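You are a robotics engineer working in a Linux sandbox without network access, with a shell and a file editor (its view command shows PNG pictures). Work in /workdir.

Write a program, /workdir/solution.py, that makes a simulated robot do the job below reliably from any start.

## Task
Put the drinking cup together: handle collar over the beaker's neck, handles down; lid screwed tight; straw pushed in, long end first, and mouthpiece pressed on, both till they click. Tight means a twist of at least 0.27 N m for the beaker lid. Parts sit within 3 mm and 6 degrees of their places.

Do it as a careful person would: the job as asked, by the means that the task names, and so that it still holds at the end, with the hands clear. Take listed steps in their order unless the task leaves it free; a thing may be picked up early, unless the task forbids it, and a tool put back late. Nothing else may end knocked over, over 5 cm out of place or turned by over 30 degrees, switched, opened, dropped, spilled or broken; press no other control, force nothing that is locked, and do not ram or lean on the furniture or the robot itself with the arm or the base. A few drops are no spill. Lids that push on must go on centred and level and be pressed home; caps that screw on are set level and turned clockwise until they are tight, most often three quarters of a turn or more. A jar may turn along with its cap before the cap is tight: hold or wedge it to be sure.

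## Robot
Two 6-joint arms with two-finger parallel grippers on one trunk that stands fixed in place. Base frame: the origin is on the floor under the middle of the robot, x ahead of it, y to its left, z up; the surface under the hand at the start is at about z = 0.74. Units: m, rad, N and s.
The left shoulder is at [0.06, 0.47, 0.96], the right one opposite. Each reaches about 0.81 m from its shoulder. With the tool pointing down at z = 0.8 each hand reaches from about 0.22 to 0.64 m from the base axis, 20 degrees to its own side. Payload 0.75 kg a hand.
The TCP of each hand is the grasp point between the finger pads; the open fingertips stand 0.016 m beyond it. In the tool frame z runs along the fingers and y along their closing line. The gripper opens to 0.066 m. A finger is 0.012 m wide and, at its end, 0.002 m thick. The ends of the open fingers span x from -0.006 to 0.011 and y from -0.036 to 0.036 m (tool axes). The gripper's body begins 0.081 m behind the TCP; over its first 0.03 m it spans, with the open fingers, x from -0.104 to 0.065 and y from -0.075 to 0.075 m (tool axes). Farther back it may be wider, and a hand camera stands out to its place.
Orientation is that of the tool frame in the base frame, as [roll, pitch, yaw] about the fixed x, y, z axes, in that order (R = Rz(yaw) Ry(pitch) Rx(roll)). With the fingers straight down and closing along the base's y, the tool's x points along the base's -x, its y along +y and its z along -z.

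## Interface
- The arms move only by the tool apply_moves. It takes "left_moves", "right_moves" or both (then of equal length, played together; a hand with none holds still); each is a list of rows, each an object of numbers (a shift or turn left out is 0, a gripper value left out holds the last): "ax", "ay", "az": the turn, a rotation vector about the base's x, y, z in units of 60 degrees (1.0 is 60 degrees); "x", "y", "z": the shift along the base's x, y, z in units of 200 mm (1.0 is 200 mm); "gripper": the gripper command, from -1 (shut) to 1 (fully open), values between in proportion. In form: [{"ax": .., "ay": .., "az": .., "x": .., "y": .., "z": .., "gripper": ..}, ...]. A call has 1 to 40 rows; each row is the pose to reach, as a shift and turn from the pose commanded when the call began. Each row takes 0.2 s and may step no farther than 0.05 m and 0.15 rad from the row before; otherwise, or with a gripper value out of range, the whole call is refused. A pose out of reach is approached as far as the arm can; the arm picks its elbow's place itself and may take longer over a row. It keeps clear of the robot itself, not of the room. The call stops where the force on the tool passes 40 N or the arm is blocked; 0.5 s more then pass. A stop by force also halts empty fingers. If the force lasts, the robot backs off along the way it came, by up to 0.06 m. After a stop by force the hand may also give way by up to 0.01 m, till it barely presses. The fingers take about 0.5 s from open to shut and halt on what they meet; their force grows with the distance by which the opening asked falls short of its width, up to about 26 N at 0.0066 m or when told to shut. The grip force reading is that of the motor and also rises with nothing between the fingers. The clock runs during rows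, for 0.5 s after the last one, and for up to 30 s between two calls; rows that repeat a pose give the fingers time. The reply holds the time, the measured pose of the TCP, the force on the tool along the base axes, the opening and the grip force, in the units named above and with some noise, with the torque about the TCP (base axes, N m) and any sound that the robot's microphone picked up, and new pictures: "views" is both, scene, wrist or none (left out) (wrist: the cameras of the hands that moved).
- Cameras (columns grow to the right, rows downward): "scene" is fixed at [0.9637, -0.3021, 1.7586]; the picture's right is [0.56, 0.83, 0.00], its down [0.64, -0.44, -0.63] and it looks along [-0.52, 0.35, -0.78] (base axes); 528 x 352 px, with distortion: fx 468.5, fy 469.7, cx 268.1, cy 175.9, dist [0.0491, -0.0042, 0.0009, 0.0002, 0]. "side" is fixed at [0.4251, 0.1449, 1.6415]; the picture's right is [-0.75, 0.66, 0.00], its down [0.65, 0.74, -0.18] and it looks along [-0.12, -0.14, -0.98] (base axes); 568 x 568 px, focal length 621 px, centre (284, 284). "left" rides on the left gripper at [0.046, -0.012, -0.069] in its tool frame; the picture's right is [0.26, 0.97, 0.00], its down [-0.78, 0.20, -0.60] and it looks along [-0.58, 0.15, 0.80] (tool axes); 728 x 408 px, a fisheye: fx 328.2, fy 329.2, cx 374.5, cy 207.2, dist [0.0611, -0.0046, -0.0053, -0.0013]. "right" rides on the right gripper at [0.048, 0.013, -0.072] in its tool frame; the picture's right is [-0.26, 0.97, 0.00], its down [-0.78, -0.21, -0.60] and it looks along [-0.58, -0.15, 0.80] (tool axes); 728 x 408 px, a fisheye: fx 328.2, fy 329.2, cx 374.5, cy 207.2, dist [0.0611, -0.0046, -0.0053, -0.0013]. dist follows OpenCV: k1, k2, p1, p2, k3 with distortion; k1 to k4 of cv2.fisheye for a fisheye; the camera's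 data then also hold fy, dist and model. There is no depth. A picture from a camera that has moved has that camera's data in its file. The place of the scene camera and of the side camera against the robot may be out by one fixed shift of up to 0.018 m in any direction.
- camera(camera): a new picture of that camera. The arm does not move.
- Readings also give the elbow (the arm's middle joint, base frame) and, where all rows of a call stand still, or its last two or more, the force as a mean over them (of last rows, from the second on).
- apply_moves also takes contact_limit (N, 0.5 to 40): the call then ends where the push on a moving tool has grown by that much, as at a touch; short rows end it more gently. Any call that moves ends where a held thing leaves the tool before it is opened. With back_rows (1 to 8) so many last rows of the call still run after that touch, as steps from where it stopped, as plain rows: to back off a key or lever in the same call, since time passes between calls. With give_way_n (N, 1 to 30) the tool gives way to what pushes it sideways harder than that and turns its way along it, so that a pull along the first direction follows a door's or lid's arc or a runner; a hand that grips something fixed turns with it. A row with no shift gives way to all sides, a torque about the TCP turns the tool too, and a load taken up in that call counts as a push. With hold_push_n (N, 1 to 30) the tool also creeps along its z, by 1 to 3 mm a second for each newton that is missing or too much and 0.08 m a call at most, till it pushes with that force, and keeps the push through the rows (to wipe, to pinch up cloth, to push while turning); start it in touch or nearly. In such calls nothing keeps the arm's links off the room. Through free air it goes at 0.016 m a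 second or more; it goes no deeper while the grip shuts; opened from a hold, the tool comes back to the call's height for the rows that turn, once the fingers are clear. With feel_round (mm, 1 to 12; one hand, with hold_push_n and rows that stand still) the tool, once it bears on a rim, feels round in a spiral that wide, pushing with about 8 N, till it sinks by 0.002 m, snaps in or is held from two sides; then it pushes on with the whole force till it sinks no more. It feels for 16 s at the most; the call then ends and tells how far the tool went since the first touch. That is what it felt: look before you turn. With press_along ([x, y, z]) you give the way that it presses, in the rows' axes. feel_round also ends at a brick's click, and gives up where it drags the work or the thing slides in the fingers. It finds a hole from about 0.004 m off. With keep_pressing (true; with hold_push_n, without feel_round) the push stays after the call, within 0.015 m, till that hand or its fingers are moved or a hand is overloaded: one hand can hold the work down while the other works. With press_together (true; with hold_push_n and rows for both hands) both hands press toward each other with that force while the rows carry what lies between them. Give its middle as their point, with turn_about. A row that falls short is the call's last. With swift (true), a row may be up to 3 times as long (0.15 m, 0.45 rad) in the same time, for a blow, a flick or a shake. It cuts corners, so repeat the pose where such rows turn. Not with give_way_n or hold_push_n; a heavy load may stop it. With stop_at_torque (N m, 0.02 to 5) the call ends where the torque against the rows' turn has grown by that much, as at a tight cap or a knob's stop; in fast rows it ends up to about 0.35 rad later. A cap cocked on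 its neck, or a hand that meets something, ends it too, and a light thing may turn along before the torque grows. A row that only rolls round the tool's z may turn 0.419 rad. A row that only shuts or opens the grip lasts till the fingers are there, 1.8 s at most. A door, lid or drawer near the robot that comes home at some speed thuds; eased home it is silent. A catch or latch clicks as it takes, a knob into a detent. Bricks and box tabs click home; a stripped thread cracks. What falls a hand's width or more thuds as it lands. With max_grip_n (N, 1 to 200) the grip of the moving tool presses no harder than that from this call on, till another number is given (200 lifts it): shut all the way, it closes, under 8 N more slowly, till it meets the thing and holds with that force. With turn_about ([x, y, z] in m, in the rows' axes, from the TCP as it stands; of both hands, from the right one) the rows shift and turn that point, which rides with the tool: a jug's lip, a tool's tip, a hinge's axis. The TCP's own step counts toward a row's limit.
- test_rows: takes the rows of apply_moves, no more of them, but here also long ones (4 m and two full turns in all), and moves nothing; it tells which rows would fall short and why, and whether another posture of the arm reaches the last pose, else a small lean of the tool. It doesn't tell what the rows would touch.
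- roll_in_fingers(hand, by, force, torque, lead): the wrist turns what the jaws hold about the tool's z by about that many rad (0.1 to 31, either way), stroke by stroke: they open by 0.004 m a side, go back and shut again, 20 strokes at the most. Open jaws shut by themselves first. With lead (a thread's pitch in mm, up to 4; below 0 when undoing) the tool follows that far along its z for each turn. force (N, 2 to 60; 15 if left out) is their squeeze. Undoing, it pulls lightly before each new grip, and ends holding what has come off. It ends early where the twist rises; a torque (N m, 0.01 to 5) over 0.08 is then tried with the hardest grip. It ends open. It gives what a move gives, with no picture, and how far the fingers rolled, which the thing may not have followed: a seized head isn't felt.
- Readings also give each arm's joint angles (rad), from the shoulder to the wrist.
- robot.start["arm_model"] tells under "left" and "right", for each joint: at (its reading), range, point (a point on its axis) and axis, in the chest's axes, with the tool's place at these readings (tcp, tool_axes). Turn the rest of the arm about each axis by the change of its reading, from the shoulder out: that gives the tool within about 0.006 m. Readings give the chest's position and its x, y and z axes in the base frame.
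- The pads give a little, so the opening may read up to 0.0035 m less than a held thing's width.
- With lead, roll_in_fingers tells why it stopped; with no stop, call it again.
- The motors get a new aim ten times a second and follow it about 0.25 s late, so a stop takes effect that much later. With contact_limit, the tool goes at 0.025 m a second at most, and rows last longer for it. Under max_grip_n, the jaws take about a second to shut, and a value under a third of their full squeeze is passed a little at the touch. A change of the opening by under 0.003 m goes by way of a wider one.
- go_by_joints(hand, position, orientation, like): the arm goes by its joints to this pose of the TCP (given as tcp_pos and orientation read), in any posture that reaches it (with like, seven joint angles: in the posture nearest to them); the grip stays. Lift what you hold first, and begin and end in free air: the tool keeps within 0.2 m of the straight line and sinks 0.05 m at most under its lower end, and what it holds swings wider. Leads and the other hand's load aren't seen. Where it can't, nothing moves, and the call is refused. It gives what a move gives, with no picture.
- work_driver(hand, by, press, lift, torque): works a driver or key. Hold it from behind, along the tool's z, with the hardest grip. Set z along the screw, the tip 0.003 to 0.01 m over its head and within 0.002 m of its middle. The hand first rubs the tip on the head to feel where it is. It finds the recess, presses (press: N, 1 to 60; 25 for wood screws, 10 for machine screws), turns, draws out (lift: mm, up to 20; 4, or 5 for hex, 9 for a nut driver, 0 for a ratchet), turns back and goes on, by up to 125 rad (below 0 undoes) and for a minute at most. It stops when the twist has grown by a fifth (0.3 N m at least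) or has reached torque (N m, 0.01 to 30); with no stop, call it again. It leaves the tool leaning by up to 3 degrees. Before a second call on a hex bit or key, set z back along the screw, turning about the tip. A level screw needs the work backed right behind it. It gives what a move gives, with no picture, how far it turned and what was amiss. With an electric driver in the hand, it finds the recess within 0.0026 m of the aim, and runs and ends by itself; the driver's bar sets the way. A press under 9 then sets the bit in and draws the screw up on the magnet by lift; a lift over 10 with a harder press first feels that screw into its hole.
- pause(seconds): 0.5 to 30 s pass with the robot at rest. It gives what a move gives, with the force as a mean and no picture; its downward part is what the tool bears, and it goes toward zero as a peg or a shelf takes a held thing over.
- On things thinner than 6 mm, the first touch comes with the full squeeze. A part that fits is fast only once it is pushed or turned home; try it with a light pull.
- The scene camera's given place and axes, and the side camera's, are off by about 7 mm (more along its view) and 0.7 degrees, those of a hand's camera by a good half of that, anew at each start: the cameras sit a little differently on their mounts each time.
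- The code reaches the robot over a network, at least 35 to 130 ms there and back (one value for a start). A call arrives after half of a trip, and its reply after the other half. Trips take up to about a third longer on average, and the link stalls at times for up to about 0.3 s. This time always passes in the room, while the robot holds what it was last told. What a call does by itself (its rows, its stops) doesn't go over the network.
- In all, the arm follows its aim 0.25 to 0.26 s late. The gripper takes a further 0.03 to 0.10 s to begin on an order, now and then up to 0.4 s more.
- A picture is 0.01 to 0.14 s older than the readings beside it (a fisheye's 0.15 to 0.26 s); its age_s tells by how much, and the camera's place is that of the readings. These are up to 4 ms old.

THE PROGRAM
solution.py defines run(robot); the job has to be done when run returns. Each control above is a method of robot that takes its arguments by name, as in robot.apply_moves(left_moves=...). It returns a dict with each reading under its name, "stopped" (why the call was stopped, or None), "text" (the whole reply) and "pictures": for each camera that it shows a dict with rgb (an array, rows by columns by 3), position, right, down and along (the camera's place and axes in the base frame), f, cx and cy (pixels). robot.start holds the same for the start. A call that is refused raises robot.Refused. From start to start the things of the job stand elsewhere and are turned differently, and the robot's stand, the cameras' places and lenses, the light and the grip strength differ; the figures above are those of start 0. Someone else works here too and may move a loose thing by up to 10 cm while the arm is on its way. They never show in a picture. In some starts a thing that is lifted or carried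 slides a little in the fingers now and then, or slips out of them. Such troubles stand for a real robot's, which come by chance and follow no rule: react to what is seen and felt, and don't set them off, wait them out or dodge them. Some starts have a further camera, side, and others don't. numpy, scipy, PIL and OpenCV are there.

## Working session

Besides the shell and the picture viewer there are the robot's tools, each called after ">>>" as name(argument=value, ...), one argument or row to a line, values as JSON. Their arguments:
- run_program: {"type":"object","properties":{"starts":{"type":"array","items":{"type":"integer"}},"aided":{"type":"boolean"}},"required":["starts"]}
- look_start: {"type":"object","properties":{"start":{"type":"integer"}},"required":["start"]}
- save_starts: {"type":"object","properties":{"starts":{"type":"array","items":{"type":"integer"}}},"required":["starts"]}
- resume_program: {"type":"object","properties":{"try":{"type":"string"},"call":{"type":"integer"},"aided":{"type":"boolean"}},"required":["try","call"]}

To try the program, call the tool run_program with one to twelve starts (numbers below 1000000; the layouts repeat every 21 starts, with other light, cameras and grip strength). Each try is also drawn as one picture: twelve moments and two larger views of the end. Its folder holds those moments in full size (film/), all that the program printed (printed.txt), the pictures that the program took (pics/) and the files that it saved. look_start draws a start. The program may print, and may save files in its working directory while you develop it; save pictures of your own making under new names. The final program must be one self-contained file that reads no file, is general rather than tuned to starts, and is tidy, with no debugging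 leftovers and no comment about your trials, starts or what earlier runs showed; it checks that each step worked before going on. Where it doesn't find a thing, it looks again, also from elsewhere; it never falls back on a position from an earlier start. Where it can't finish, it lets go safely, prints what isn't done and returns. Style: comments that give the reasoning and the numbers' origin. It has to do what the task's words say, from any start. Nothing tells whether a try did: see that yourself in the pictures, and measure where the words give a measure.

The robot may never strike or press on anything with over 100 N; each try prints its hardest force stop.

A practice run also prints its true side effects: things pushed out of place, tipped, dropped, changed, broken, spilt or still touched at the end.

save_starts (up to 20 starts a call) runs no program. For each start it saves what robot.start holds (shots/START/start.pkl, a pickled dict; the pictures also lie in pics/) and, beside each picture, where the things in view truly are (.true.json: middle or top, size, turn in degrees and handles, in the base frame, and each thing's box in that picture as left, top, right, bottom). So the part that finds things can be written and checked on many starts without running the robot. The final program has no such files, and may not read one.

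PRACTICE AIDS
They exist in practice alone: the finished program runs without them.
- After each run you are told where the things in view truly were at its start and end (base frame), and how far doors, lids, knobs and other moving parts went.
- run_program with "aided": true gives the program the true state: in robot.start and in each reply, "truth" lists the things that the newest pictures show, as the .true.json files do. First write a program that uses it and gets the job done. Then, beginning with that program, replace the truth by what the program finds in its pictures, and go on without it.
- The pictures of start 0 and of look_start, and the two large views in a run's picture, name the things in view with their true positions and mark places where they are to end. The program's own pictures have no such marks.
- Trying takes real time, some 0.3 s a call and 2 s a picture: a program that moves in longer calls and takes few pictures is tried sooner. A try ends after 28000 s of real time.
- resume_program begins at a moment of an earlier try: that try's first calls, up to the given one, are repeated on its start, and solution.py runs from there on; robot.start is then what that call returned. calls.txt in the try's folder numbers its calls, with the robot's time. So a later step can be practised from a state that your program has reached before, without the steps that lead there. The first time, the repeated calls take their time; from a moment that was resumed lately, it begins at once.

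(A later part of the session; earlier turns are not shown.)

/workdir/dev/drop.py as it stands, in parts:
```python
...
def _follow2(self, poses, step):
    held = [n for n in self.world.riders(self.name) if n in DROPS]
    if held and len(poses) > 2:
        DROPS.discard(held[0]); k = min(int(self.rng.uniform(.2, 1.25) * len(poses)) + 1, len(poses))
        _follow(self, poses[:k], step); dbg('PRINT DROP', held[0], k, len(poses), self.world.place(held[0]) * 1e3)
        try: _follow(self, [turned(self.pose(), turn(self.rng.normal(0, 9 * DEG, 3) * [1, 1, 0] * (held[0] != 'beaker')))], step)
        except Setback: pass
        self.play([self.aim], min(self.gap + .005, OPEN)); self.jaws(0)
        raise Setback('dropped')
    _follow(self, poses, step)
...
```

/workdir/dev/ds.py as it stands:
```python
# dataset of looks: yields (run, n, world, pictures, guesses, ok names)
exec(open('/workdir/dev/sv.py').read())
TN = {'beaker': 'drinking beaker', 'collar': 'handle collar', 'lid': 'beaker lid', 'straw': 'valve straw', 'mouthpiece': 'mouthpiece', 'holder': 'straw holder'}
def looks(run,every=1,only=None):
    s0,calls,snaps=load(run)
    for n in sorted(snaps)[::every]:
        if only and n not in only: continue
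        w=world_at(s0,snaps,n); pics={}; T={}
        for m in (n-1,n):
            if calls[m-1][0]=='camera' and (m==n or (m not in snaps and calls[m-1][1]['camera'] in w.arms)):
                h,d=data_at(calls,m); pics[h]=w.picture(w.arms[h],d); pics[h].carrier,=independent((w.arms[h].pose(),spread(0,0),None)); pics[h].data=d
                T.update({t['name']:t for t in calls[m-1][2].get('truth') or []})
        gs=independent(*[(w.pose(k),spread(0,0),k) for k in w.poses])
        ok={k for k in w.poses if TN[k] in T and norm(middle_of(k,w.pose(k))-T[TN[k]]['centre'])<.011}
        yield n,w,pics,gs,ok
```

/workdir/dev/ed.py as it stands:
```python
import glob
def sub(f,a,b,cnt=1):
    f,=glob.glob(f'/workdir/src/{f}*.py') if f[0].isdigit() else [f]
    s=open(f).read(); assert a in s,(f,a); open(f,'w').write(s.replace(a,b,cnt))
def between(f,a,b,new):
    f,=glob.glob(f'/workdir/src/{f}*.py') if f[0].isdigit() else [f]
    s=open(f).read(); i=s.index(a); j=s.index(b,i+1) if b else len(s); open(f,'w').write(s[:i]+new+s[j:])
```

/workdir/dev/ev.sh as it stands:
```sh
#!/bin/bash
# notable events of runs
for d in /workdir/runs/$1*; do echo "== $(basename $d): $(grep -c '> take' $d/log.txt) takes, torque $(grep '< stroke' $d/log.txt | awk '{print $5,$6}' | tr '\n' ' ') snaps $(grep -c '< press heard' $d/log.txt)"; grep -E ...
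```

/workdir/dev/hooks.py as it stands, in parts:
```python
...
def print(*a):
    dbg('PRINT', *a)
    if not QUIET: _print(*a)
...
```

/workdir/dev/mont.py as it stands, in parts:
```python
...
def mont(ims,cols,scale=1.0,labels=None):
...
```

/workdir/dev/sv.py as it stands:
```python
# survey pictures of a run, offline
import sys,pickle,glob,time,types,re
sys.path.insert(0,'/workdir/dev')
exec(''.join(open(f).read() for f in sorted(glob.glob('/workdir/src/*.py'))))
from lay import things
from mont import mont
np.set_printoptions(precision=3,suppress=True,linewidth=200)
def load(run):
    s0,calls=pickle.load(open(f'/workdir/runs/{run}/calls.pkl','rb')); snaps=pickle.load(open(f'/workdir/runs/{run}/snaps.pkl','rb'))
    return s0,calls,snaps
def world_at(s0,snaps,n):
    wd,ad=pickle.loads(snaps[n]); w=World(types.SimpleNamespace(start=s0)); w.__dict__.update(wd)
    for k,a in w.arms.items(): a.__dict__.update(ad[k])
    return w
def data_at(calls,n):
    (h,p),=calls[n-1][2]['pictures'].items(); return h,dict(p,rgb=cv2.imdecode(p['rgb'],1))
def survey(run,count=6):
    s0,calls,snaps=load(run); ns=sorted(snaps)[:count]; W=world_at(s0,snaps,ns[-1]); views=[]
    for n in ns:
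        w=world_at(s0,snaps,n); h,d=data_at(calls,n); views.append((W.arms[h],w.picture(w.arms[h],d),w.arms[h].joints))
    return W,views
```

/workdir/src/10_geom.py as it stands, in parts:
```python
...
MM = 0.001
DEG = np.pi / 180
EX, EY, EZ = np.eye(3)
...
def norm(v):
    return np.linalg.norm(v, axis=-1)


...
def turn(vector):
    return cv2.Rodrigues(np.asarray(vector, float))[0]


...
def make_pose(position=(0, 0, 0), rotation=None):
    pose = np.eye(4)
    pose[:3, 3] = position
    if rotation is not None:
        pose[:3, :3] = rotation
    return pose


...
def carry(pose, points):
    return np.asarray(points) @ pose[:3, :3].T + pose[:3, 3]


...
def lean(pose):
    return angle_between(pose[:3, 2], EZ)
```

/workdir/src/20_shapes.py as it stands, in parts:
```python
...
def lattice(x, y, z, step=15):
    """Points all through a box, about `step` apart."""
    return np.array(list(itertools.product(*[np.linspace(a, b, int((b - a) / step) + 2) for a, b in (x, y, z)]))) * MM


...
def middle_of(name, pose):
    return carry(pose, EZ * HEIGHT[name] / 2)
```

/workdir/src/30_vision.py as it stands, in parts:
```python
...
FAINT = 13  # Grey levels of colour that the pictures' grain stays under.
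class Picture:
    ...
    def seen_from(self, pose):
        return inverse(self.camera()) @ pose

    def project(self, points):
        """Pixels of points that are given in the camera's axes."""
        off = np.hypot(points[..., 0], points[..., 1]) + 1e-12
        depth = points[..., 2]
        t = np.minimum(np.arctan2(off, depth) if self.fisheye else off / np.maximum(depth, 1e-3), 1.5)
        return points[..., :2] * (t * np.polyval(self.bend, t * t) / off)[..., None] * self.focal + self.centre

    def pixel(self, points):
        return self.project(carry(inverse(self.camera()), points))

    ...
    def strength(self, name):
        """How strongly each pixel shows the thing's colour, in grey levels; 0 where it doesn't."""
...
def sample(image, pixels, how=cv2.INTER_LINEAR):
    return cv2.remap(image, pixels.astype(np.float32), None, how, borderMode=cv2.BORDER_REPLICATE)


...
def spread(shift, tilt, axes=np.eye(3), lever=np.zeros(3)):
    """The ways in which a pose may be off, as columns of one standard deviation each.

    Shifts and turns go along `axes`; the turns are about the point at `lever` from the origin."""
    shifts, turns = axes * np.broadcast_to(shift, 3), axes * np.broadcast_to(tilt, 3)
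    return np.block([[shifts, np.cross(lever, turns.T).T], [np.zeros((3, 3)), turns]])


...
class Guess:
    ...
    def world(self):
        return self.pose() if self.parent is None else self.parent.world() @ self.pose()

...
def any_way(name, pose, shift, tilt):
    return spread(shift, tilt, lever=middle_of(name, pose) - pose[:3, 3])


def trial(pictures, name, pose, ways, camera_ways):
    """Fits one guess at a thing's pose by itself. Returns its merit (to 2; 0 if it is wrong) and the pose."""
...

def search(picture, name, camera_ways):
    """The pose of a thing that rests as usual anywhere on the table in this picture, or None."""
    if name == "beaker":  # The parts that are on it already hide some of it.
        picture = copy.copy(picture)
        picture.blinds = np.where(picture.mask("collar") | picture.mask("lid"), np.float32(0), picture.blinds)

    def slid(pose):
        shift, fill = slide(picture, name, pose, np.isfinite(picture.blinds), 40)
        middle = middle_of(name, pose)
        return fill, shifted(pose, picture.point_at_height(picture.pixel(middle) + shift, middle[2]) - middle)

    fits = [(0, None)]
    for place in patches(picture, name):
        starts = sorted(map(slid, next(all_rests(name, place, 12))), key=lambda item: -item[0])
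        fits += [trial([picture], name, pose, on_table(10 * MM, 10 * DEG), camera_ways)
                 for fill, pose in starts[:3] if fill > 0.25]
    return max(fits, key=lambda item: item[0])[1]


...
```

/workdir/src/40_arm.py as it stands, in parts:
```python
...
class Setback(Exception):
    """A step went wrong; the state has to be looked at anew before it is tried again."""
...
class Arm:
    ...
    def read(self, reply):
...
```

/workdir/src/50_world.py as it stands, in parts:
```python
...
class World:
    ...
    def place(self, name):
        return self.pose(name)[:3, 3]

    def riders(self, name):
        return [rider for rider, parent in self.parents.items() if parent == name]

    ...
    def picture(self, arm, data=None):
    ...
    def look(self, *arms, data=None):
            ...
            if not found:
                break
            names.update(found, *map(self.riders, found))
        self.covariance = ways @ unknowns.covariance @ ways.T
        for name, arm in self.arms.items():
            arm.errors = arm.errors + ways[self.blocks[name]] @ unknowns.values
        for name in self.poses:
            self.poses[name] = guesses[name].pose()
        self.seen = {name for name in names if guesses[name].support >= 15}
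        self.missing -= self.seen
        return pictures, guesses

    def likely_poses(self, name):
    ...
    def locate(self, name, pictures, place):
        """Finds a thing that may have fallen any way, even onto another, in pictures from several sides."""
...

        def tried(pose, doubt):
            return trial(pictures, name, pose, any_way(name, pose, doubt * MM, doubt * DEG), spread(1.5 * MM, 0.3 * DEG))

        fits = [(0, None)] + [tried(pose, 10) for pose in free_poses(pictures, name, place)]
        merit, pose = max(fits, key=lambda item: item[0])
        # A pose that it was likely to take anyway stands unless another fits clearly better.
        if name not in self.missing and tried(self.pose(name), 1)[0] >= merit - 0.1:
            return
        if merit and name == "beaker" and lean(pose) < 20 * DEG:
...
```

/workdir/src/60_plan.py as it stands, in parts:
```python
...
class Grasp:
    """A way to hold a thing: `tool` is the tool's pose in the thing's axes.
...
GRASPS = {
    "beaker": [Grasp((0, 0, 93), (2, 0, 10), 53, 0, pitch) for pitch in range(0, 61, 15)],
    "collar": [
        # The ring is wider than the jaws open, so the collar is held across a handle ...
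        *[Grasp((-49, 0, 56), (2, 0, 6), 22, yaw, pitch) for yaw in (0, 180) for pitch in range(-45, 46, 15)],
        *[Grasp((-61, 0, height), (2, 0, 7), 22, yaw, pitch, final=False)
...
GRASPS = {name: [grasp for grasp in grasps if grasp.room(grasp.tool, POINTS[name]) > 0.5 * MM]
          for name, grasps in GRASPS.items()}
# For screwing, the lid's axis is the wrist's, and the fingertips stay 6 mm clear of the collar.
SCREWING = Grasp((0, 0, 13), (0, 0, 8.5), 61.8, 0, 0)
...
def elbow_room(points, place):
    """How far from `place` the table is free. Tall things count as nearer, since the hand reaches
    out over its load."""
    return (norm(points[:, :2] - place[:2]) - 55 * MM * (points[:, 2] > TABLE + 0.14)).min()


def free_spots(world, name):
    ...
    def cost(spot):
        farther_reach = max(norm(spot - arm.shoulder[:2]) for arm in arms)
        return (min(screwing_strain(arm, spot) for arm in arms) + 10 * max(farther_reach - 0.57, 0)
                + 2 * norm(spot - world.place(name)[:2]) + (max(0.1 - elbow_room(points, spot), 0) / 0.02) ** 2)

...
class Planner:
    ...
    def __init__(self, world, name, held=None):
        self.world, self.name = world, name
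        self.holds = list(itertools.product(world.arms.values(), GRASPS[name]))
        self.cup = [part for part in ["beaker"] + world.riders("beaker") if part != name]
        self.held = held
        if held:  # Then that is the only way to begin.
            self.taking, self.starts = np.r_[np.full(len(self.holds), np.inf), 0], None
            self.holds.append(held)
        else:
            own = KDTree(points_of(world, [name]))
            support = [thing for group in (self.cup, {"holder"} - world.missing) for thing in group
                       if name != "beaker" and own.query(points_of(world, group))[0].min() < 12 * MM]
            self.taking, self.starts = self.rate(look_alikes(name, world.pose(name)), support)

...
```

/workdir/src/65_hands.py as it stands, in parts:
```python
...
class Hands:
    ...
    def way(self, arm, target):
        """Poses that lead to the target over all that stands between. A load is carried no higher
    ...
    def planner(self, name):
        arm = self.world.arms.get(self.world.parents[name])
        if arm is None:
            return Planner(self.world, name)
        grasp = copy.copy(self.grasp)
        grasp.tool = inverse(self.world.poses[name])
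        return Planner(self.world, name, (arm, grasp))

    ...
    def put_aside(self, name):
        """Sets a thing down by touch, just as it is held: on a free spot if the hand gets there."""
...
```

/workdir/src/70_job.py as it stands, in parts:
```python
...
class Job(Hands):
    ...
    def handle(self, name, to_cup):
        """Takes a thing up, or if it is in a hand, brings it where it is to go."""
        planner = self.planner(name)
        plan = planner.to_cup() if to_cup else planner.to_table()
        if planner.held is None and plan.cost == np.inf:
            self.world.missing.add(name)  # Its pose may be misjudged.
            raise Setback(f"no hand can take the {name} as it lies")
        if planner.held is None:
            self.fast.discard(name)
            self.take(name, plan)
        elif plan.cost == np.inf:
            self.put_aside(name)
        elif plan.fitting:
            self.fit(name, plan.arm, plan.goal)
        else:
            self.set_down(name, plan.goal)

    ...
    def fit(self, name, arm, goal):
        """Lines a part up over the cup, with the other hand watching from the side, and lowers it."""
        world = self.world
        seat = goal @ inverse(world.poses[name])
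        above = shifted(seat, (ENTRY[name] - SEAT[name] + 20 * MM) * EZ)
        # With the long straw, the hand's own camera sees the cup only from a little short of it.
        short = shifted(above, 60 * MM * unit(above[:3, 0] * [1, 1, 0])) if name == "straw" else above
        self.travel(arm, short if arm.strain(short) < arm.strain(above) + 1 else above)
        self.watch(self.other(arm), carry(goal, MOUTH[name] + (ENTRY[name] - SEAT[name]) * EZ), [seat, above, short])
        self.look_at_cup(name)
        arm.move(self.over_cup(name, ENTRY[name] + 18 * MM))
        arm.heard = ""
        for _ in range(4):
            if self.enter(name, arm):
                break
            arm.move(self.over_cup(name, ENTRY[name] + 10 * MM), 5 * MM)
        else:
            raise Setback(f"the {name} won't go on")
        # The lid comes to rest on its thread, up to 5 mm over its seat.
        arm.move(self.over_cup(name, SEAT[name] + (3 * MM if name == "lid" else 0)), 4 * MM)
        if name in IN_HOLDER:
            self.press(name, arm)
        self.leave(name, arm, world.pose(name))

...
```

>>> run_program(
  starts=[3,6,9,11,18,12],
  aided=true,
)

```text
start 3: the program ran to its end; ended at 390 s after 239 calls; force stops 0; side effects: none; picture: runs/018_start3/film.png
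truly, at the start (base frame, m): drinking beaker middle [0.391, 0.117, 0.789], turned -51.0 degrees; handle collar middle [0.623, 0.131, 0.771], turned 121.0 degrees; beaker lid middle [0.494, 0.182, 0.753], turned 92.0 degrees; valve straw middle [0.347, 0.006, 0.808], turned -76.0 degrees; mouthpiece middle [0.358, -0.036, 0.778], turned -76.0 degrees; straw holder middle [0.353, -0.015, 0.756], turned -76.0 degrees; lid middle [0.58, 0.33, 0.9], turned -60.0 degrees; foam ball middle [0.476, -0.201, 0.772], turned -87.0 degrees; tumbler middle [0.445, 0.33, 0.786], turned -90.0 degrees; second target rod middle [0.552, -0.196, 0.774], turned to -0.0 degrees (shut 0.0, open 8.0); travel mug middle [0.58, 0.33, 0.816], turned -60.0 degrees; foam ball middle [0.641, -0.087, 0.772], turned -83.0 degrees; wooden peg middle [0.43, 0.5, 0.77], turned -90.0 degrees; wooden peg middle [0.564, 0.482, 0.776], turned -90.0 degrees; foam ball middle [0.508, -0.392, 0.773], turned -75.0 degrees; first target rod middle [0.701, -0.08, 0.774], turned to -0.0 degrees (shut 0.0, open 8.0)
truly, at the end (base frame, m): 
truly, parts that move: second target rod turns from 0 (shut) to 8 (open) degrees: -0 at the start, -0 to -0 on the way, -0 at the end; first target rod turns from 0 (shut) to 8 (open) degrees: -0 at the start, -0 to -0 on the way, -0 at the end; fifth target rod turns from 0 (shut) to 8 (open) degrees: 0 at the start, 0 to 0 on the way, 0 at the end; fourth target rod turns from 0 (shut) to 8 (open) degrees: 0 at the start, 0 to 0 on the way, 0 at the end; seventh target button slides from 0 (shut) to 3 (open) mm: -0 at the start, -0 to -0 on the way, -0 at the end; sixth target button slides from 0 (shut) to 3 (open) mm: -0 at the start, -0 to -0 on the way, -0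 at the end; first servo bracket turns from -2 (shut) to 90 (open) degrees: -1.6 at the start, -1.6 to -1.6 on the way, -1.6 at the end; second servo bracket turns from -1 (shut) to 90 (open) degrees: -1.2 at the start, -1.2 to -1.2 on the way, -1.2 at the end
CRASH ictures.values(), shown)
    ~~~~~~~~~^^^^^^^^^^^^^^^^^^^^^^^^^^
  File "solution.py", line 478, in fit_edges
    free = ~hidden[tuple(np.rint(pixels).astype(int).T[::-1])]
            ~~~~~~^^^^^^^^^^^^^^^^^^^^^^^^^^^^^^^^^^^^^^^^^^^^
IndexError: index 730 is out of bounds for axis 1 with size 728

start 6: the program ran to its end; ended at 662 s after 460 calls; force stops 0; side effects: none; picture: runs/018_start6/film.png
truly, at the start (base frame, m): drinking beaker middle [0.392, 0.047, 0.789], turned -107.0 degrees; handle collar middle [0.679, 0.132, 0.771], turned -56.0 degrees; beaker lid middle [0.496, 0.123, 0.753], turned 170.0 degrees; valve straw middle [0.329, -0.037, 0.808], turned -102.0 degrees; mouthpiece middle [0.32, -0.08, 0.778], turned -102.0 degrees; straw holder middle [0.324, -0.058, 0.756], turned -102.0 degrees; foam ball middle [0.476, -0.201, 0.772], turned -87.0 degrees; lid middle [0.58, 0.33, 0.9], turned -60.0 degrees; tumbler middle [0.445, 0.33, 0.786], turned -90.0 degrees; second target rod middle [0.552, -0.196, 0.774], turned to -0.0 degrees (shut 0.0, open 8.0); travel mug middle [0.58, 0.33, 0.816], turned -60.0 degrees; foam ball middle [0.641, -0.087, 0.772], turned -83.0 degrees; wooden peg middle [0.43, 0.5, 0.77], turned -90.0 degrees; foam ball middle [0.508, -0.392, 0.773], turned -75.0 degrees; first target rod middle [0.701, -0.08, 0.774], turned to -0.0 degrees (shut 0.0, open 8.0); fifth target rod middle [0.567, -0.377, 0.774], turned to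 0.0 degrees (shut 0.0, open 8.0)
truly, at the end (base frame, m): drinking beaker middle [0.389, 0.045, 0.789], turned -113.0 degrees; handle collar middle [0.389, 0.045, 0.793], turned -52.0 degrees; beaker lid middle [0.389, 0.045, 0.837], turned -28.0 degrees; valve straw middle [0.389, 0.045, 0.824], turned -54.0 degrees; mouthpiece middle [0.389, 0.045, 0.893], turned -146.0 degrees; tumbler middle [0.445, 0.33, 0.786], turned -90.0 degrees; lid middle [0.58, 0.33, 0.9], turned -60.0 degrees; foam ball middle [0.476, -0.201, 0.772], turned -87.0 degrees; foam ball middle [0.508, -0.392, 0.773], turned -75.0 degrees; wooden peg middle [0.43, 0.5, 0.77], turned -90.0 degrees; travel mug middle [0.58, 0.33, 0.816], turned -60.0 degrees; straw holder middle [0.324, -0.057, 0.756], turned -102.0 degrees; second target rod middle [0.552, -0.196, 0.774], turned to -0.0 degrees (shut 0.0, open 8.0); fifth target rod middle [0.567, -0.377, 0.774], turned to 0.0 degrees (shut 0.0, open 8.0); wooden peg middle [0.43, 0.57, 0.77], turned -90.0 degrees; wooden peg middle [0.564, 0.482, 0.776], turned -90.0 degrees
truly, parts that move: second target rod turns from 0 (shut) to 8 (open) degrees: -0 at the start, -0 to -0 on the way, -0 at the end; first target rod turns from 0 (shut) to 8 (open) degrees: -0 at the start, -0 to -0 on the way, -0 at the end; fifth target rod turns from 0 (shut) to 8 (open) degrees: 0 at the start, 0 to 0 on the way, 0 at the end; fourth target rod turns from 0 (shut) to 8 (open) degrees: 0 at the start, 0 to 0 on the way, 0 at the end; seventh target button slides from 0 (shut) to 3 (open) mm: -0 at the start, -0 to -0 on the way, -0 at the end; sixth target button slides from 0 (shut) to 3 (open) mm: -0 at the start, -0 to -0 on the way, -0 at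 the end; speed dial turns from -40 (shut) to 40 (open) degrees: 40 at the start, 40 to 40 on the way, 40 at the end; fifth target button slides from 0 (shut) to 3 (open) mm: -0 at the start, -0 to -0 on the way, -0 at the end

start 9: the program ran to its end; ended at 1076 s after 975 calls; force stops 0; side effects: none; picture: runs/018_start9/film.png
truly, at the start (base frame, m): drinking beaker middle [0.263, -0.046, 0.789], turned -77.0 degrees; handle collar middle [0.681, 0.181, 0.771], turned 153.0 degrees; beaker lid middle [0.461, 0.227, 0.753], turned 79.0 degrees; valve straw middle [0.278, 0.11, 0.808], turned -50.0 degrees; mouthpiece middle [0.306, 0.076, 0.778], turned -50.0 degrees; foam ball middle [0.476, -0.101, 0.772], turned -87.0 degrees; lid middle [0.58, 0.43, 0.9], turned -60.0 degrees; straw holder middle [0.292, 0.093, 0.756], turned -50.0 degrees; second target rod middle [0.552, -0.096, 0.774], turned to -0.0 degrees (shut 0.0, open 8.0); tumbler middle [0.445, 0.43, 0.786], turned -90.0 degrees; travel mug middle [0.58, 0.43, 0.816], turned -60.0 degrees; foam ball middle [0.508, -0.292, 0.773], turned -75.0 degrees; foam ball middle [0.641, 0.013, 0.772], turned -83.0 degrees; fifth target rod middle [0.567, -0.277, 0.774], turned to 0.0 degrees (shut 0.0, open 8.0); first target rod middle [0.701, 0.02, 0.774], turned to -0.0 degrees (shut 0.0, open 8.0); wooden peg middle [0.43, 0.6, 0.77], turned -90.0 degrees
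truly, at the end (base frame, m): 
truly, parts that move: second target rod turns from 0 (shut) to 8 (open) degrees: -0 at the start, -0 to -0 on the way, -0 at the end; fifth target rod turns from 0 (shut) to 8 (open) degrees: 0 at the start, 0 to 0 on the way, 0 at the end; first target rod turns from 0 (shut) to 8 (open) degrees: -0 at the start, -0 to -0 on the way, -0 at the end; fourth target rod turns from 0 (shut) to 8 (open) degrees: 0 at the start, 0 to 0 on the way, 0 at the end; sixth target rod turns from 0 (shut) to 8 (open) degrees: 0 at the start, 0 to 0 on the way, 0 at the end; first servo bracket turns from -2 (shut) to 90 (open) degrees: -1.6 at the start, -1.6 to -1.6 on the way, -1.6 at the end; seventh target button slides from 0 (shut) to 3 (open) mm: -0 at the start, -0 to -0 on the way, -0 at the end; fifth servo bracket turns from -1 (shut) to 90 (open) degrees: -1.4 at the start, -1.4 to -1.4 on the way, -1.4 at the end

start 11: the program ran to its end; ended at 640 s after 436 calls; force stops 0; side effects: none; picture: runs/018_start11/film.png
truly, at the start (base frame, m): drinking beaker middle [0.48, 0.063, 0.789], turned 146.0 degrees; handle collar middle [0.658, 0.107, 0.771], turned 158.0 degrees; beaker lid middle [0.38, 0.217, 0.753], turned 140.0 degrees; valve straw middle [0.319, -0.054, 0.808], turned -71.0 degrees; mouthpiece middle [0.333, -0.096, 0.778], turned -71.0 degrees; straw holder middle [0.326, -0.075, 0.756], turned -71.0 degrees; foam ball middle [0.476, -0.201, 0.772], turned -87.0 degrees; second target rod middle [0.552, -0.196, 0.774], turned to -0.0 degrees (shut 0.0, open 8.0); lid middle [0.58, 0.33, 0.9], turned -60.0 degrees; tumbler middle [0.445, 0.33, 0.786], turned -90.0 degrees; foam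 ball middle [0.641, -0.087, 0.772], turned -83.0 degrees; travel mug middle [0.58, 0.33, 0.816], turned -60.0 degrees; foam ball middle [0.508, -0.392, 0.773], turned -75.0 degrees; first target rod middle [0.701, -0.08, 0.774], turned to -0.0 degrees (shut 0.0, open 8.0)
truly, at the end (base frame, m): drinking beaker middle [0.286, 0.058, 0.789], turned 150.0 degrees; handle collar middle [0.285, 0.059, 0.793], turned 157.0 degrees; beaker lid middle [0.286, 0.058, 0.837], turned -47.0 degrees; valve straw middle [0.286, 0.058, 0.824], turned 34.0 degrees; mouthpiece middle [0.286, 0.058, 0.893], turned -69.0 degrees; tumbler middle [0.445, 0.33, 0.786], turned -90.0 degrees; lid middle [0.58, 0.33, 0.9], turned -60.0 degrees; foam ball middle [0.476, -0.201, 0.772], turned -87.0 degrees; foam ball middle [0.508, -0.392, 0.773], turned -75.0 degrees; wooden peg middle [0.43, 0.5, 0.77], turned -90.0 degrees; straw holder middle [0.326, -0.075, 0.756], turned -71.0 degrees; travel mug middle [0.58, 0.33, 0.816], turned -60.0 degrees; second target rod middle [0.552, -0.196, 0.774], turned to -0.0 degrees (shut 0.0, open 8.0); fifth target rod middle [0.567, -0.377, 0.774], turned to 0.0 degrees (shut 0.0, open 8.0); wooden peg middle [0.43, 0.57, 0.77], turned -90.0 degrees; wooden peg middle [0.564, 0.482, 0.776], turned -90.0 degrees
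truly, parts that move: second target rod turns from 0 (shut) to 8 (open) degrees: -0 at the start, -0 to -0 on the way, -0 at the end; first target rod turns from 0 (shut) to 8 (open) degrees: -0 at the start, -0 to -0 on the way, -0 at the end; fifth target rod turns from 0 (shut) to 8 (open) degrees: 0 at the start, 0 to 0 on the way, 0 at the end; fourth target rod turns from 0 (shut) to 8 (open) degrees: 0 at the start, 0 to 0 on the way, 0 at the end; first servo bracket turns from -2 (shut) to 90 (open) degrees: -1.6 at the start, -1.6 to -1.6 on the way, -1.6 at the end; seventh target button slides from 0 (shut) to 3 (open) mm: -0 at the start, -0 to -0 on the way, -0 at the end; sixth target button slides from 0 (shut) to 3 (open) mm: -0 at the start, -0 to -0 on the way, -0 at the end

start 18: the program ran to its end; ended at 645 s after 454 calls; force stops 0; side effects: none; picture: runs/018_start18/film.png
truly, at the start (base frame, m): drinking beaker middle [0.445, -0.032, 0.789], turned -96.0 degrees; handle collar middle [0.612, 0.072, 0.771], turned 114.0 degrees; beaker lid middle [0.381, 0.104, 0.753], turned 34.0 degrees; valve straw middle [0.472, -0.113, 0.808], turned -76.0 degrees; mouthpiece middle [0.482, -0.156, 0.778], turned -76.0 degrees; lid middle [0.58, 0.28, 0.9], turned -60.0 degrees; tumbler middle [0.445, 0.28, 0.786], turned -90.0 degrees; foam ball middle [0.476, -0.251, 0.772], turned -87.0 degrees; travel mug middle [0.58, 0.28, 0.816], turned -60.0 degrees; straw holder middle [0.477, -0.135, 0.756], turned -76.0 degrees; second target rod middle [0.552, -0.246, 0.774], turned to -0.0 degrees (shut 0.0, open 8.0); wooden peg middle [0.43, 0.45, 0.77], turned -90.0 degrees; foam ball middle [0.641, -0.137, 0.772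], turned -83.0 degrees
truly, at the end (base frame, m): drinking beaker middle [0.39, -0.026, 0.789], turned -114.0 degrees; handle collar middle [0.391, -0.025, 0.793], turned 119.0 degrees; beaker lid middle [0.39, -0.026, 0.837], turned 154.0 degrees; valve straw middle [0.39, -0.026, 0.824], turned -75.0 degrees; mouthpiece middle [0.39, -0.026, 0.893], turned 116.0 degrees; tumbler middle [0.445, 0.28, 0.786], turned -90.0 degrees; lid middle [0.58, 0.28, 0.9], turned -60.0 degrees; foam ball middle [0.476, -0.251, 0.772], turned -87.0 degrees; wooden peg middle [0.43, 0.45, 0.77], turned -90.0 degrees; travel mug middle [0.58, 0.28, 0.816], turned -60.0 degrees; wooden peg middle [0.43, 0.52, 0.77], turned -90.0 degrees; foam ball middle [0.508, -0.442, 0.773], turned -75.0 degrees; second target rod middle [0.552, -0.246, 0.774], turned to -0.0 degrees (shut 0.0, open 8.0); straw holder middle [0.478, -0.134, 0.756], turned -77.0 degrees; wooden peg middle [0.564, 0.432, 0.776], turned -90.0 degrees; fifth target rod middle [0.567, -0.427, 0.774], turned to 0.0 degrees (shut 0.0, open 8.0)
truly, parts that move: second target rod turns from 0 (shut) to 8 (open) degrees: -0 at the start, -0 to -0 on the way, -0 at the end; first target rod turns from 0 (shut) to 8 (open) degrees: -0 at the start, -0 to -0 on the way, -0 at the end; fifth target rod turns from 0 (shut) to 8 (open) degrees: 0 at the start, 0 to 0 on the way, 0 at the end; seventh target button slides from 0 (shut) to 3 (open) mm: -0 at the start, -0 to -0 on the way, -0 at the end; sixth target button slides from 0 (shut) to 3 (open) mm: -0 at the start, -0 to -0 on the way, -0 at the end; fifth target button slides from 0 (shut) to 3 (open) mm: -0 at the start, -0 to -0 on the way, -0 at the end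; speed dial turns from -40 (shut) to 40 (open) degrees: 40 at the start, 40 to 40 on the way, 40 at the end; fourth target rod turns from 0 (shut) to 8 (open) degrees: 0 at the start, 0 to 0 on the way, 0 at the end

start 12: the program ran to its end; ended at 650 s after 418 calls; force stops 0; side effects: none; picture: runs/018_start12/film.png
truly, at the start (base frame, m): drinking beaker middle [0.394, 0.027, 0.789], turned -105.0 degrees; handle collar middle [0.568, 0.071, 0.771], turned 25.0 degrees; beaker lid middle [0.414, 0.181, 0.753], turned -31.0 degrees; valve straw middle [0.496, -0.07, 0.808], turned -94.0 degrees; mouthpiece middle [0.493, -0.114, 0.778], turned -94.0 degrees; foam ball middle [0.476, -0.201, 0.772], turned -87.0 degrees; straw holder middle [0.494, -0.092, 0.756], turned -94.0 degrees; tumbler middle [0.445, 0.33, 0.786], turned -90.0 degrees; lid middle [0.58, 0.33, 0.9], turned -60.0 degrees; second target rod middle [0.552, -0.196, 0.774], turned to -0.0 degrees (shut 0.0, open 8.0); travel mug middle [0.58, 0.33, 0.816], turned -60.0 degrees; foam ball middle [0.641, -0.087, 0.772], turned -83.0 degrees; foam ball middle [0.508, -0.392, 0.773], turned -75.0 degrees; fifth target rod middle [0.567, -0.377, 0.774], turned to 0.0 degrees (shut 0.0, open 8.0); wooden peg middle [0.43, 0.5, 0.77], turned -90.0 degrees
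truly, at the end (base frame, m): drinking beaker middle [0.393, 0.029, 0.789], turned -108.0 degrees; handle collar middle [0.393, 0.029, 0.793], turned -139.0 degrees; beaker lid middle [0.393, 0.029, 0.837], turned 143.0 degrees; valve straw middle [0.393, 0.029, 0.824], turned -77.0 degrees; mouthpiece middle [0.393, 0.029, 0.893], turned -129.0 degrees; tumbler middle [0.445, 0.33, 0.786], turned -90.0 degrees; lid middle [0.58, 0.33, 0.9], turned -60.0 degrees; foam ball middle [0.476, -0.201, 0.772], turned -87.0 degrees; foam ball middle [0.508, -0.392, 0.773], turned -75.0 degrees; wooden peg middle [0.43, 0.5, 0.77], turned -90.0 degrees; travel mug middle [0.58, 0.33, 0.816], turned -60.0 degrees; second target rod middle [0.552, -0.196, 0.774], turned to -0.0 degrees (shut 0.0, open 8.0); fifth target rod middle [0.567, -0.377, 0.774], turned to 0.0 degrees (shut 0.0, open 8.0); wooden peg middle [0.43, 0.57, 0.77], turned -90.0 degrees; straw holder middle [0.494, -0.093, 0.756], turned -93.0 degrees; wooden peg middle [0.564, 0.482, 0.776], turned -90.0 degrees
truly, parts that move: second target rod turns from 0 (shut) to 8 (open) degrees: -0 at the start, -0 to -0 on the way, -0 at the end; fifth target rod turns from 0 (shut) to 8 (open) degrees: 0 at the start, 0 to 0 on the way, 0 at the end; first target rod turns from 0 (shut) to 8 (open) degrees: -0 at the start, -0 to -0 on the way, -0 at the end; fourth target rod turns from 0 (shut) to 8 (open) degrees: 0 at the start, 0 to 0 on the way, 0 at the end; first servo bracket turns from -2 (shut) to 90 (open) degrees: -1.6 at the start, -1.6 to -1.6 on the way, -1.6 at the end; second servo bracket turns from -1 (shut) to 90 (open) degrees: -1.2 at the start, -1.2 to -1.2 on the way, -1.2 at the end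; fifth servo bracket turns from -1 (shut) to 90 (open) degrees: -1.4 at the start, -1.4 to -1.4 on the way, -1.4 at the end
```

```bash
cd /workdir; sed -i "s/grep -vE 'stops so far|heard: snap\$'/grep -vE 'stops so far|heard: snap\$|Setback: dropped|> find|thud'/" dev/ev.sh; dev/ev.sh 018 24 | sed 's/PRINT //; s/Setback: //'
```

```text
== 018_start11: 12 takes, torque False 0.08 True 0.41  snaps 2
[26 36s] the beaker isn't where it was
[43 57s] > set_down beaker 
[44 61s] DROP beaker 12 12 [297.7 59.7 767.9]
[66 92s] DROP collar 7 18 [517.6 42.9 776.8]
[80 114s] locate collar 3 ('kept', None, 0, ([9., 4., -0.])) col[505. 42.] y164 t0 z0
[128 186s] DROP lid 10 10 [296.7 55.6 858.1]
[141 205s] locate lid 3 ('kept', 'beaker', 21, ([12., 2., -1.])) lid[279. 48.] y146 t21 z80
[277 387s] DROP straw 2 5 [317.1 -34.3 795.1]
[289 405s] locate straw 3 ('new', None, 103, ([10., 0., 2.])) str[274. -11.] y-148 t102 z-5
[301 435s] > set_down straw 
[370 537s] DROP mouthpiece 5 9 [325. -0.3 905.6]
[382 555s] locate mouthpiece 3 ('new', None, 94, ([9., -5., 5.])) mou[288. -24.] y-146 t100 z-4
[388 570s] the right hand can't reach that far
== 018_start12: 10 takes, torque False 0.07 True 0.37  snaps 2
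[33 50s] > set_down collar 
[34 57s] DROP collar 7 15 [430.6 17.1 860.4]
[47 77s] locate collar 3 ('new', None, 72, ([4., 3., 0.])) col[397. -3.] y59 t72 z-22
[61 106s] > set_down collar 
[78 141s] the collar isn't where it was
[89 163s] locate collar 3 ('kept', None, 0, ([4., 3., -0.])) col[338. -95.] y179 t0 z0
[140 237s] DROP lid 8 9 [394.9 30.8 865.2]
[154 259s] locate lid 3 ('kept', 'beaker', 0, ([3., 4., -1.])) lid[394. 27.] y-30 t0 z89
[243 395s] DROP straw 6 7 [390.7 -25.4 858.5]
[255 413s] locate straw 3 ('new', None, 17, ([3., 4., -1.])) str[386. -19.] y-97 t17 z-1
[308 494s] DROP mouthpiece 10 10 [394.4 35.4 909.4]
[322 519s] locate mouthpiece 3 ('new', None, 104, ([-0., 6., 4.])) mou[360. 114.] y174 t100 z-4
[336 544s] > set_down mouthpiece 
[373 597s] < enter False mou[395. 28.] y-129 t1 z149
[392 613s] < enter False mou[393. 28.] y-129 t0 z144
== 018_start18: 10 takes, torque False 0.08 True 0.56  snaps 2
[34 45s] > set_down beaker 
[35 47s] DROP beaker 3 7 [396.7 -22.3 767.7]
[60 87s] DROP collar 12 12 [393.1 -27.3 807.9]
[75 112s] locate collar 3 ('kept', 'beaker', 0, ([-1., -1., 0.])) col[389. -22.] y126 t0 z22
[92 140s] DROP lid 5 8 [389.7 13.9 869.6]
[106 161s] locate lid 3 ('new', None, 180, ([-2., -1., 1.])) lid[406. 43.] y-98 t180 z0
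[124 192s] > set_down lid 
[272 393s] DROP straw 9 9 [336. -53.8 870.1]
[286 414s] locate straw 3 ('kept', None, 88, ([-1., -2., 0.])) str[332. -115.] y169 t88 z-5
[355 503s] DROP mouthpiece 3 9 [462.3 -115.3 846.2]
[368 524s] locate mouthpiece 3 ('new', None, 179, ([-1., -2., 1.])) mou[437. -159.] y18 t180 z0
[381 549s] > set_down mouthpiece 
== 018_start3: 10 takes, torque  snaps 0
[35 49s] DROP collar 7 12 [497.6 96.9 854.3]
[48 68s] locate collar 3 ('kept', None, 0, ([0., 1., -0.])) col[480. 108.] y117 t0 z0
[94 132s] DROP lid 4 7 [432.8 135.1 866.9]
[108 153s] locate lid 3 ('new', None, 10, ([2., 2., 9.])) lid[493. 109.] y110 t164 z-2
[115 170s] the lid isn't where it was
[125 188s] locate lid 3 ('kept', None, 3, ([-3., 0., 15.])) lid[498. 111.] y110 t175 z-8
[131 203s] the lid isn't where it was
[141 222s] locate lid 3 ('new', None, 21, ([5., 3., 14.])) lid[495. 110.] y110 t164 z-8
[153 244s] the lid isn't where it was
[164 265s] locate lid 3 ('kept', None, 0, ([-0., 2., 3.])) lid[495. 110.] y110 t180 z-3
[168 278s] the lid isn't where it was
[178 298s] locate lid 3 ('kept', None, 0, ([1., -1., 3.])) lid[495. 110.] y110 t180 z-3
[191 322s] > set_down lid 
[239 390s] Traceback (most recent call last):
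IndexError: index 730 is out of bounds for axis 1 with size 728
== 018_start6: 9 takes, torque False 0.07 True 0.39  snaps 2
[36 50s] DROP collar 5 16 [597.9 85.3 814.1]
[50 72s] locate collar 3 ('kept', None, 0, ([-0., -1., -0.])) col[596. 80.] y-41 t0 z0
[83 114s] < enter False col[393. 45.] y-43 t5 z38
[119 154s] DROP lid 3 8 [463.5 95.7 866.8]
[133 175s] locate lid 3 ('kept', None, 0, ([-0., 2., 0.])) lid[465. 94.] y165 t0 z0
[258 356s] DROP straw 9 9 [393.6 107. 871.8]
[270 374s] locate straw 3 ('new', None, 23, ([0., -1., 0.])) str[382. 91.] y-90 t22 z-2
[342 461s] DROP mouthpiece 6 8 [383.8 23.7 925.5]
[355 481s] locate mouthpiece 3 ('new', None, 179, ([-1., -1., 1.])) mou[382. -21.] y31 t180 z0
[355 481s] no hand can take the mouthpiece as it lies
[365 502s] locate mouthpiece 3 ('new', None, 180, ([-2., -2., 1.])) mou[382. -21.] y31 t180 z0
[365 502s] no hand can take the mouthpiece as it lies
[376 528s] locate mouthpiece 3 ('new', None, 180, ([-3., -3., 0.])) mou[382. -21.] y31 t180 z0
[388 550s] > set_down mouthpiece 
[407 590s] locate straw 3 ('kept', 'beaker', 0, ([-1., -1., 1.])) str[389. 45.] y-54 t0 z18
== 018_start9: 5 takes, torque  snaps 0
[36 53s] DROP collar 18 21 [299.5 -41.6 868.4]
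[49 77s] locate collar 3 ('new', None, 168, ([-6., 0., -2.])) col[334. 4.] y111 t168 z-2
[60 105s] > set_down collar 
[120 210s] DROP lid 16 16 [257.2 -44.4 858.1]
[134 233s] locate lid 3 ('new', None, 0, ([-4., 1., 11.])) lid[312. -134.] y-48 t180 z0
[166 270s] < enter False lid[262. -47.] y-46 t180 z90
[180 283s] < enter False lid[265. -45.] y-50 t180 z90
[197 298s] < enter False lid[264. -45.] y-52 t180 z90
[224 324s] < enter False lid[265. -43.] y-54 t180 z90
[225 326s] the lid won't go on
[242 342s] < enter False lid[265. -44.] y-52 t180 z90
[267 366s] < enter False lid[266. -44.] y-53 t180 z90
[286 385s] < enter False lid[266. -43.] y-53 t180 z90
[308 406s] < enter False lid[265. -42.] y-54 t180 z90
[309 409s] the lid won't go on
[339 436s] < enter False lid[264. -43.] y-53 t180 z90
[360 456s] < enter False lid[264. -43.] y-54 t180 z90
[381 476s] < enter False lid[264. -44.] y-54 t180 z90
[407 500s] < enter False lid[266. -44.] y-55 t180 z90
[408 502s] the lid won't go on
[427 521s] < enter False lid[265. -44.] y-36 t180 z90
[438 532s] < enter False lid[265. -43.] y-37 t180 z90
[450 543s] < enter False lid[264. -43.] y-38 t180 z90
[479 571s] < enter False lid[265. -42.] y-39 t180 z90
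```

```bash
cd /workdir && export OMP_NUM_THREADS=1 && cat > /tmp/d6.py <<'E'
exec(open('/workdir/dev/ds.py').read())
ims=[];lab=[]
for run,last in [('018_start9',134),('018_start3',178),('018_start3',108),('018_start18',106),('018_start6',133),('018_start11',141)]:
    s0,calls,snaps=load(run); ns=[n for n in sorted(snaps) if n<=last][-3:]
    for n,w,pics,gs,ok in looks(run,1,ns):
        t=[t for m in ns for t in calls[m-1][2]['truth'] if t['name']==TN['lid']][-1]
        for p in pics.values():
            im=p.rgb[...,::-1].astype(np.uint8); u=np.clip(p.pixel(np.array(t['centre'])).astype(int),50,p.size-50); ims.append(im[u[1]-50:u[1]+50,u[0]-50:u[0]+50]); lab.append(f"{run[9:]}:{n} t{t['tilt']}")
cv2.imwrite('/tmp/a.png',mont(ims,6,2,lab))
E
python3 /tmp/d6.py; sed -n '/^\[239/,$p' runs/018_start3/log.txt | grep -v '^ *[~^]' | cut -c1-150 | head -30 | grep File; grep -E 'look|> take' runs/018_start3/log.txt | awk -F'[[ ]' '$2>=108' | sed -E 's/ (bea|str|hol|mou|col) [0-9]+\/[0-9]+(\[[^]]*\])?(t[0-9]+\/[0-9]+)?//g' | cut -c1-100 | head -12
```

```text
  File "solution.py", line 2081, in run
  File "solution.py", line 1984, in run
  File "solution.py", line 1972, in attempt
  File "solution.py", line 1790, in advance
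  File "solution.py", line 1810, in handle
  File "solution.py", line 2093, in g
  File "solution.py", line 1672, in take
  File "solution.py", line 1657, in grip
  File "solution.py", line 1647, in target
  File "solution.py", line 2056, in _look2
  File "solution.py", line 1083, in look
  File "solution.py", line 1059, in fit
  File "solution.py", line 478, in fit_edges
[108 153s] look r MISSING {'lid'} 0.9s
[108 153s] > take lid left c1.7 p0 w62
[113 168s] look l lid 301/301[0 0 10]t180/3 0.2s
[115 170s] look l MISSING {'lid'} 0.5s
[120 177s] look l lid 50/87[7 3 4]t156/3 0.4s
[122 180s] look l lid 102/102[-4 -1 2]t166/2 0.3s
[125 188s] look r lid 87/117[-3 0 15]t175/3 0.5s
[125 188s] > take lid left c0.9 p15 w62
[129 201s] look l lid 195/323[7 3 6]t157/3 0.5s
[131 203s] look l MISSING {'lid'} 0.7s
[136 210s] look l lid 62/85[7 1 3]t171/0 1.2s
[138 214s] look l MISSING {'lid'} 1.1s
```

View /tmp/a.png

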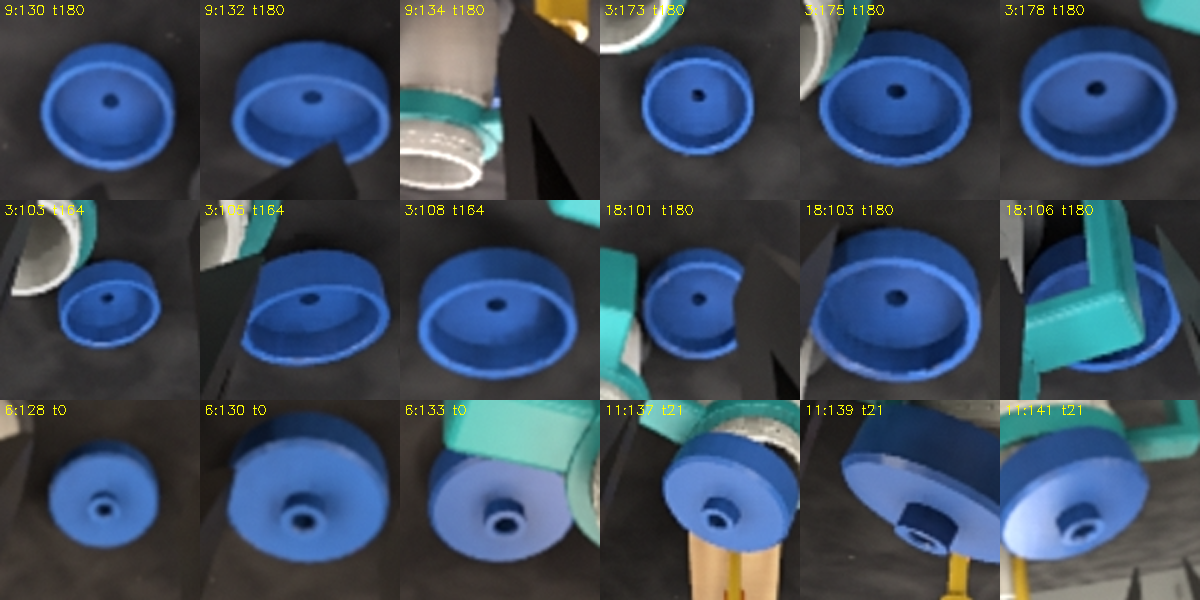

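```bash
cd /workdir && export OMP_NUM_THREADS=1 && python3 - <<'E'
exec(open('/workdir/dev/ed.py').read())
sub('30','free = ~hidden[tuple(np.rint(pixels).astype(int).T[::-1])]','free = sample(np.uint8(hidden), pixels[None], cv2.INTER_NEAREST)[0] == 0')
sub('30','def search(','''def hole_contrast(picture, pose):
    """How clearly (0 to about 0.5) the lid's dark hole shows where this pose has it: on top of the
    spout, or on the floor of the hollow side. Its outline is much the same either way up."""
    pose = picture.seen_from(pose)
    height = 26.4 if pose[:3, 2] @ pose[:3, 3] < 0 else 16
    points = np.array([(0, 0, height)] + [(6.5 * np.cos(a), 6.5 * np.sin(a), height) for a in np.arange(12) * 30 * DEG])
    pixels = picture.project(carry(pose, points * MM + lattice((-2, 2), (-2, 2), (0, 0), 1)[:, None]))
    blue = sample(picture.rgb, pixels)[..., 2] + 1
    on_lid = (sample(picture.strength("lid"), pixels)[:, 1:] > FAINT).all(1)
    return np.clip(on_lid * (1 - blue[:, 0] / np.percentile(blue[:, 1:], 20, axis=1)), 0, 0.5).max()


def search(''')
between('50','        def tried(pose, doubt):','        fits = [(0','''        def tried(pose, doubt):
            ways = any_way(name, pose, doubt * MM, doubt * DEG)
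            merit, pose = trial(pictures, name, pose, ways, spread(1.5 * MM, 0.3 * DEG))
            if merit and name == "lid":
                merit += np.mean([hole_contrast(picture, pose) for picture in pictures])
            return merit, pose

''')
sub('50','''        self.seen = {name for name in names if guesses[name].support >= 15}
''','''        self.seen = {name for name in names if guesses[name].support >= 15}
        if self.parents.get("lid") == "beaker" and {"collar", "lid"} <= self.seen:
            self.seen.add("beaker")  # From above, they hide it.
''')
sub('60','''        self.holds = list(itertools.product(world.arms.values(), GRASPS[name]))
''','''        grasps = BY_THE_LID if "lid" in world.riders(name) else GRASPS[name]
        self.holds = list(itertools.product(world.arms.values(), grasps))
''')
sub('60','''# For screwing,''','''BY_THE_LID = [Grasp((0, 0, 96), (1, 0, 8), 61.8, 0, pitch) for pitch in (0, 15, 30)]  # For the closed cup.
# For screwing,''')
between('70','        if planner.held is None and plan.cost == np.inf:','            self.fast.discard(name)','''        if planner.held is None and plan.cost == np.inf:
            if 40 * MM < norm((middle_of(name, self.world.pose(name)) - self.world.place("beaker"))[:2]) < 0.12:
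                self.handle("beaker", to_cup=False)  # It has fallen so near that the cup is in the hand's way.
                return
            self.world.missing.add(name)  # Its pose may be misjudged.
            raise Setback(f"no hand can take the {name} as it lies")
        if planner.held is None:
''')
sub('70','''        else:
            raise Setback(f"the {name} won't go on")''','''        else:
            self.put_aside(name)  # To be looked at and taken afresh.
            raise Setback(f"the {name} won't go on")''')
sub('60','(max(0.1 - elbow_room(points, spot), 0) / 0.02) ** 2','(max(0.13 - elbow_room(points, spot), 0) / 0.03) ** 2')
E
cat > /tmp/d4.py <<'E'
exec(open('/workdir/dev/ds.py').read())
for run,last in [('018_start9',134),('018_start3',178),('018_start3',108),('018_start3',164),('018_start18',106),('018_start6',133),('018_start11',141),('018_start12',154)]:
    P=[]; name='lid'; s0,calls,snaps=load(run); ns=[n for n in sorted(snaps) if n<=last][-3:]
    for n,w,pics,gs,ok in looks(run,1,ns): P+=pics.values()
    t=[t for n in ns for t in calls[n-1][2]['truth'] if t['name']==TN[name]][-1]
    t0=time.time(); w.locate(name,P,np.array(t['centre'])+[.04,-.03,0]); q=w.pose(name); f=q@make_pose(19*MM*EZ,turn(np.pi*EX))
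    print(run,'MISSING' if name in w.missing else (((middle_of(name,q)-t['centre'])*1e3).round(),round(lean(q)/DEG),w.parents[name]),t['tilt'],f'{time.time()-t0:.1f}s',np.array([[hole_contrast(p,x) for p in P] for x in (q,f)]).round(2).ravel())
E
python3 /tmp/d4.py
```

```text
018_start9 (array([-4.,  1.,  1.]), 179, None) 180 1.7s [ 0.5   0.46 -0.    0.   -0.   -0.  ]
018_start3 (array([-4., -2.,  0.]), 180, None) 180 1.7s [0.5  0.5  0.5  0.   0.   0.03]
018_start3 (array([ 7.,  2., -4.]), 172, None) 164 1.3s [0.5  0.5  0.5  0.01 0.01 0.01]
018_start3 (array([-5., -1.,  1.]), 180, None) 180 1.9s [0.5 0.5 0.5 0.  0.  0. ]
018_start18 (array([-2., -1.,  1.]), 179, None) 180 1.9s [ 0.5  0.5 -0.   0.   0.  -0. ]
018_start6 (array([-0.,  2.,  0.]), 0, None) 0 2.0s [0.5  0.5  0.5  0.27 0.   0.  ]
018_start11 (array([12.,  2., -1.]), 21, 'beaker') 21 1.5s [0.5  0.5  0.5  0.   0.01 0.  ]
018_start12 (array([ 3.,  4., -1.]), 0, 'beaker') 0 2.0s [0.5 0.5 0.5 0.  0.  0. ]
```

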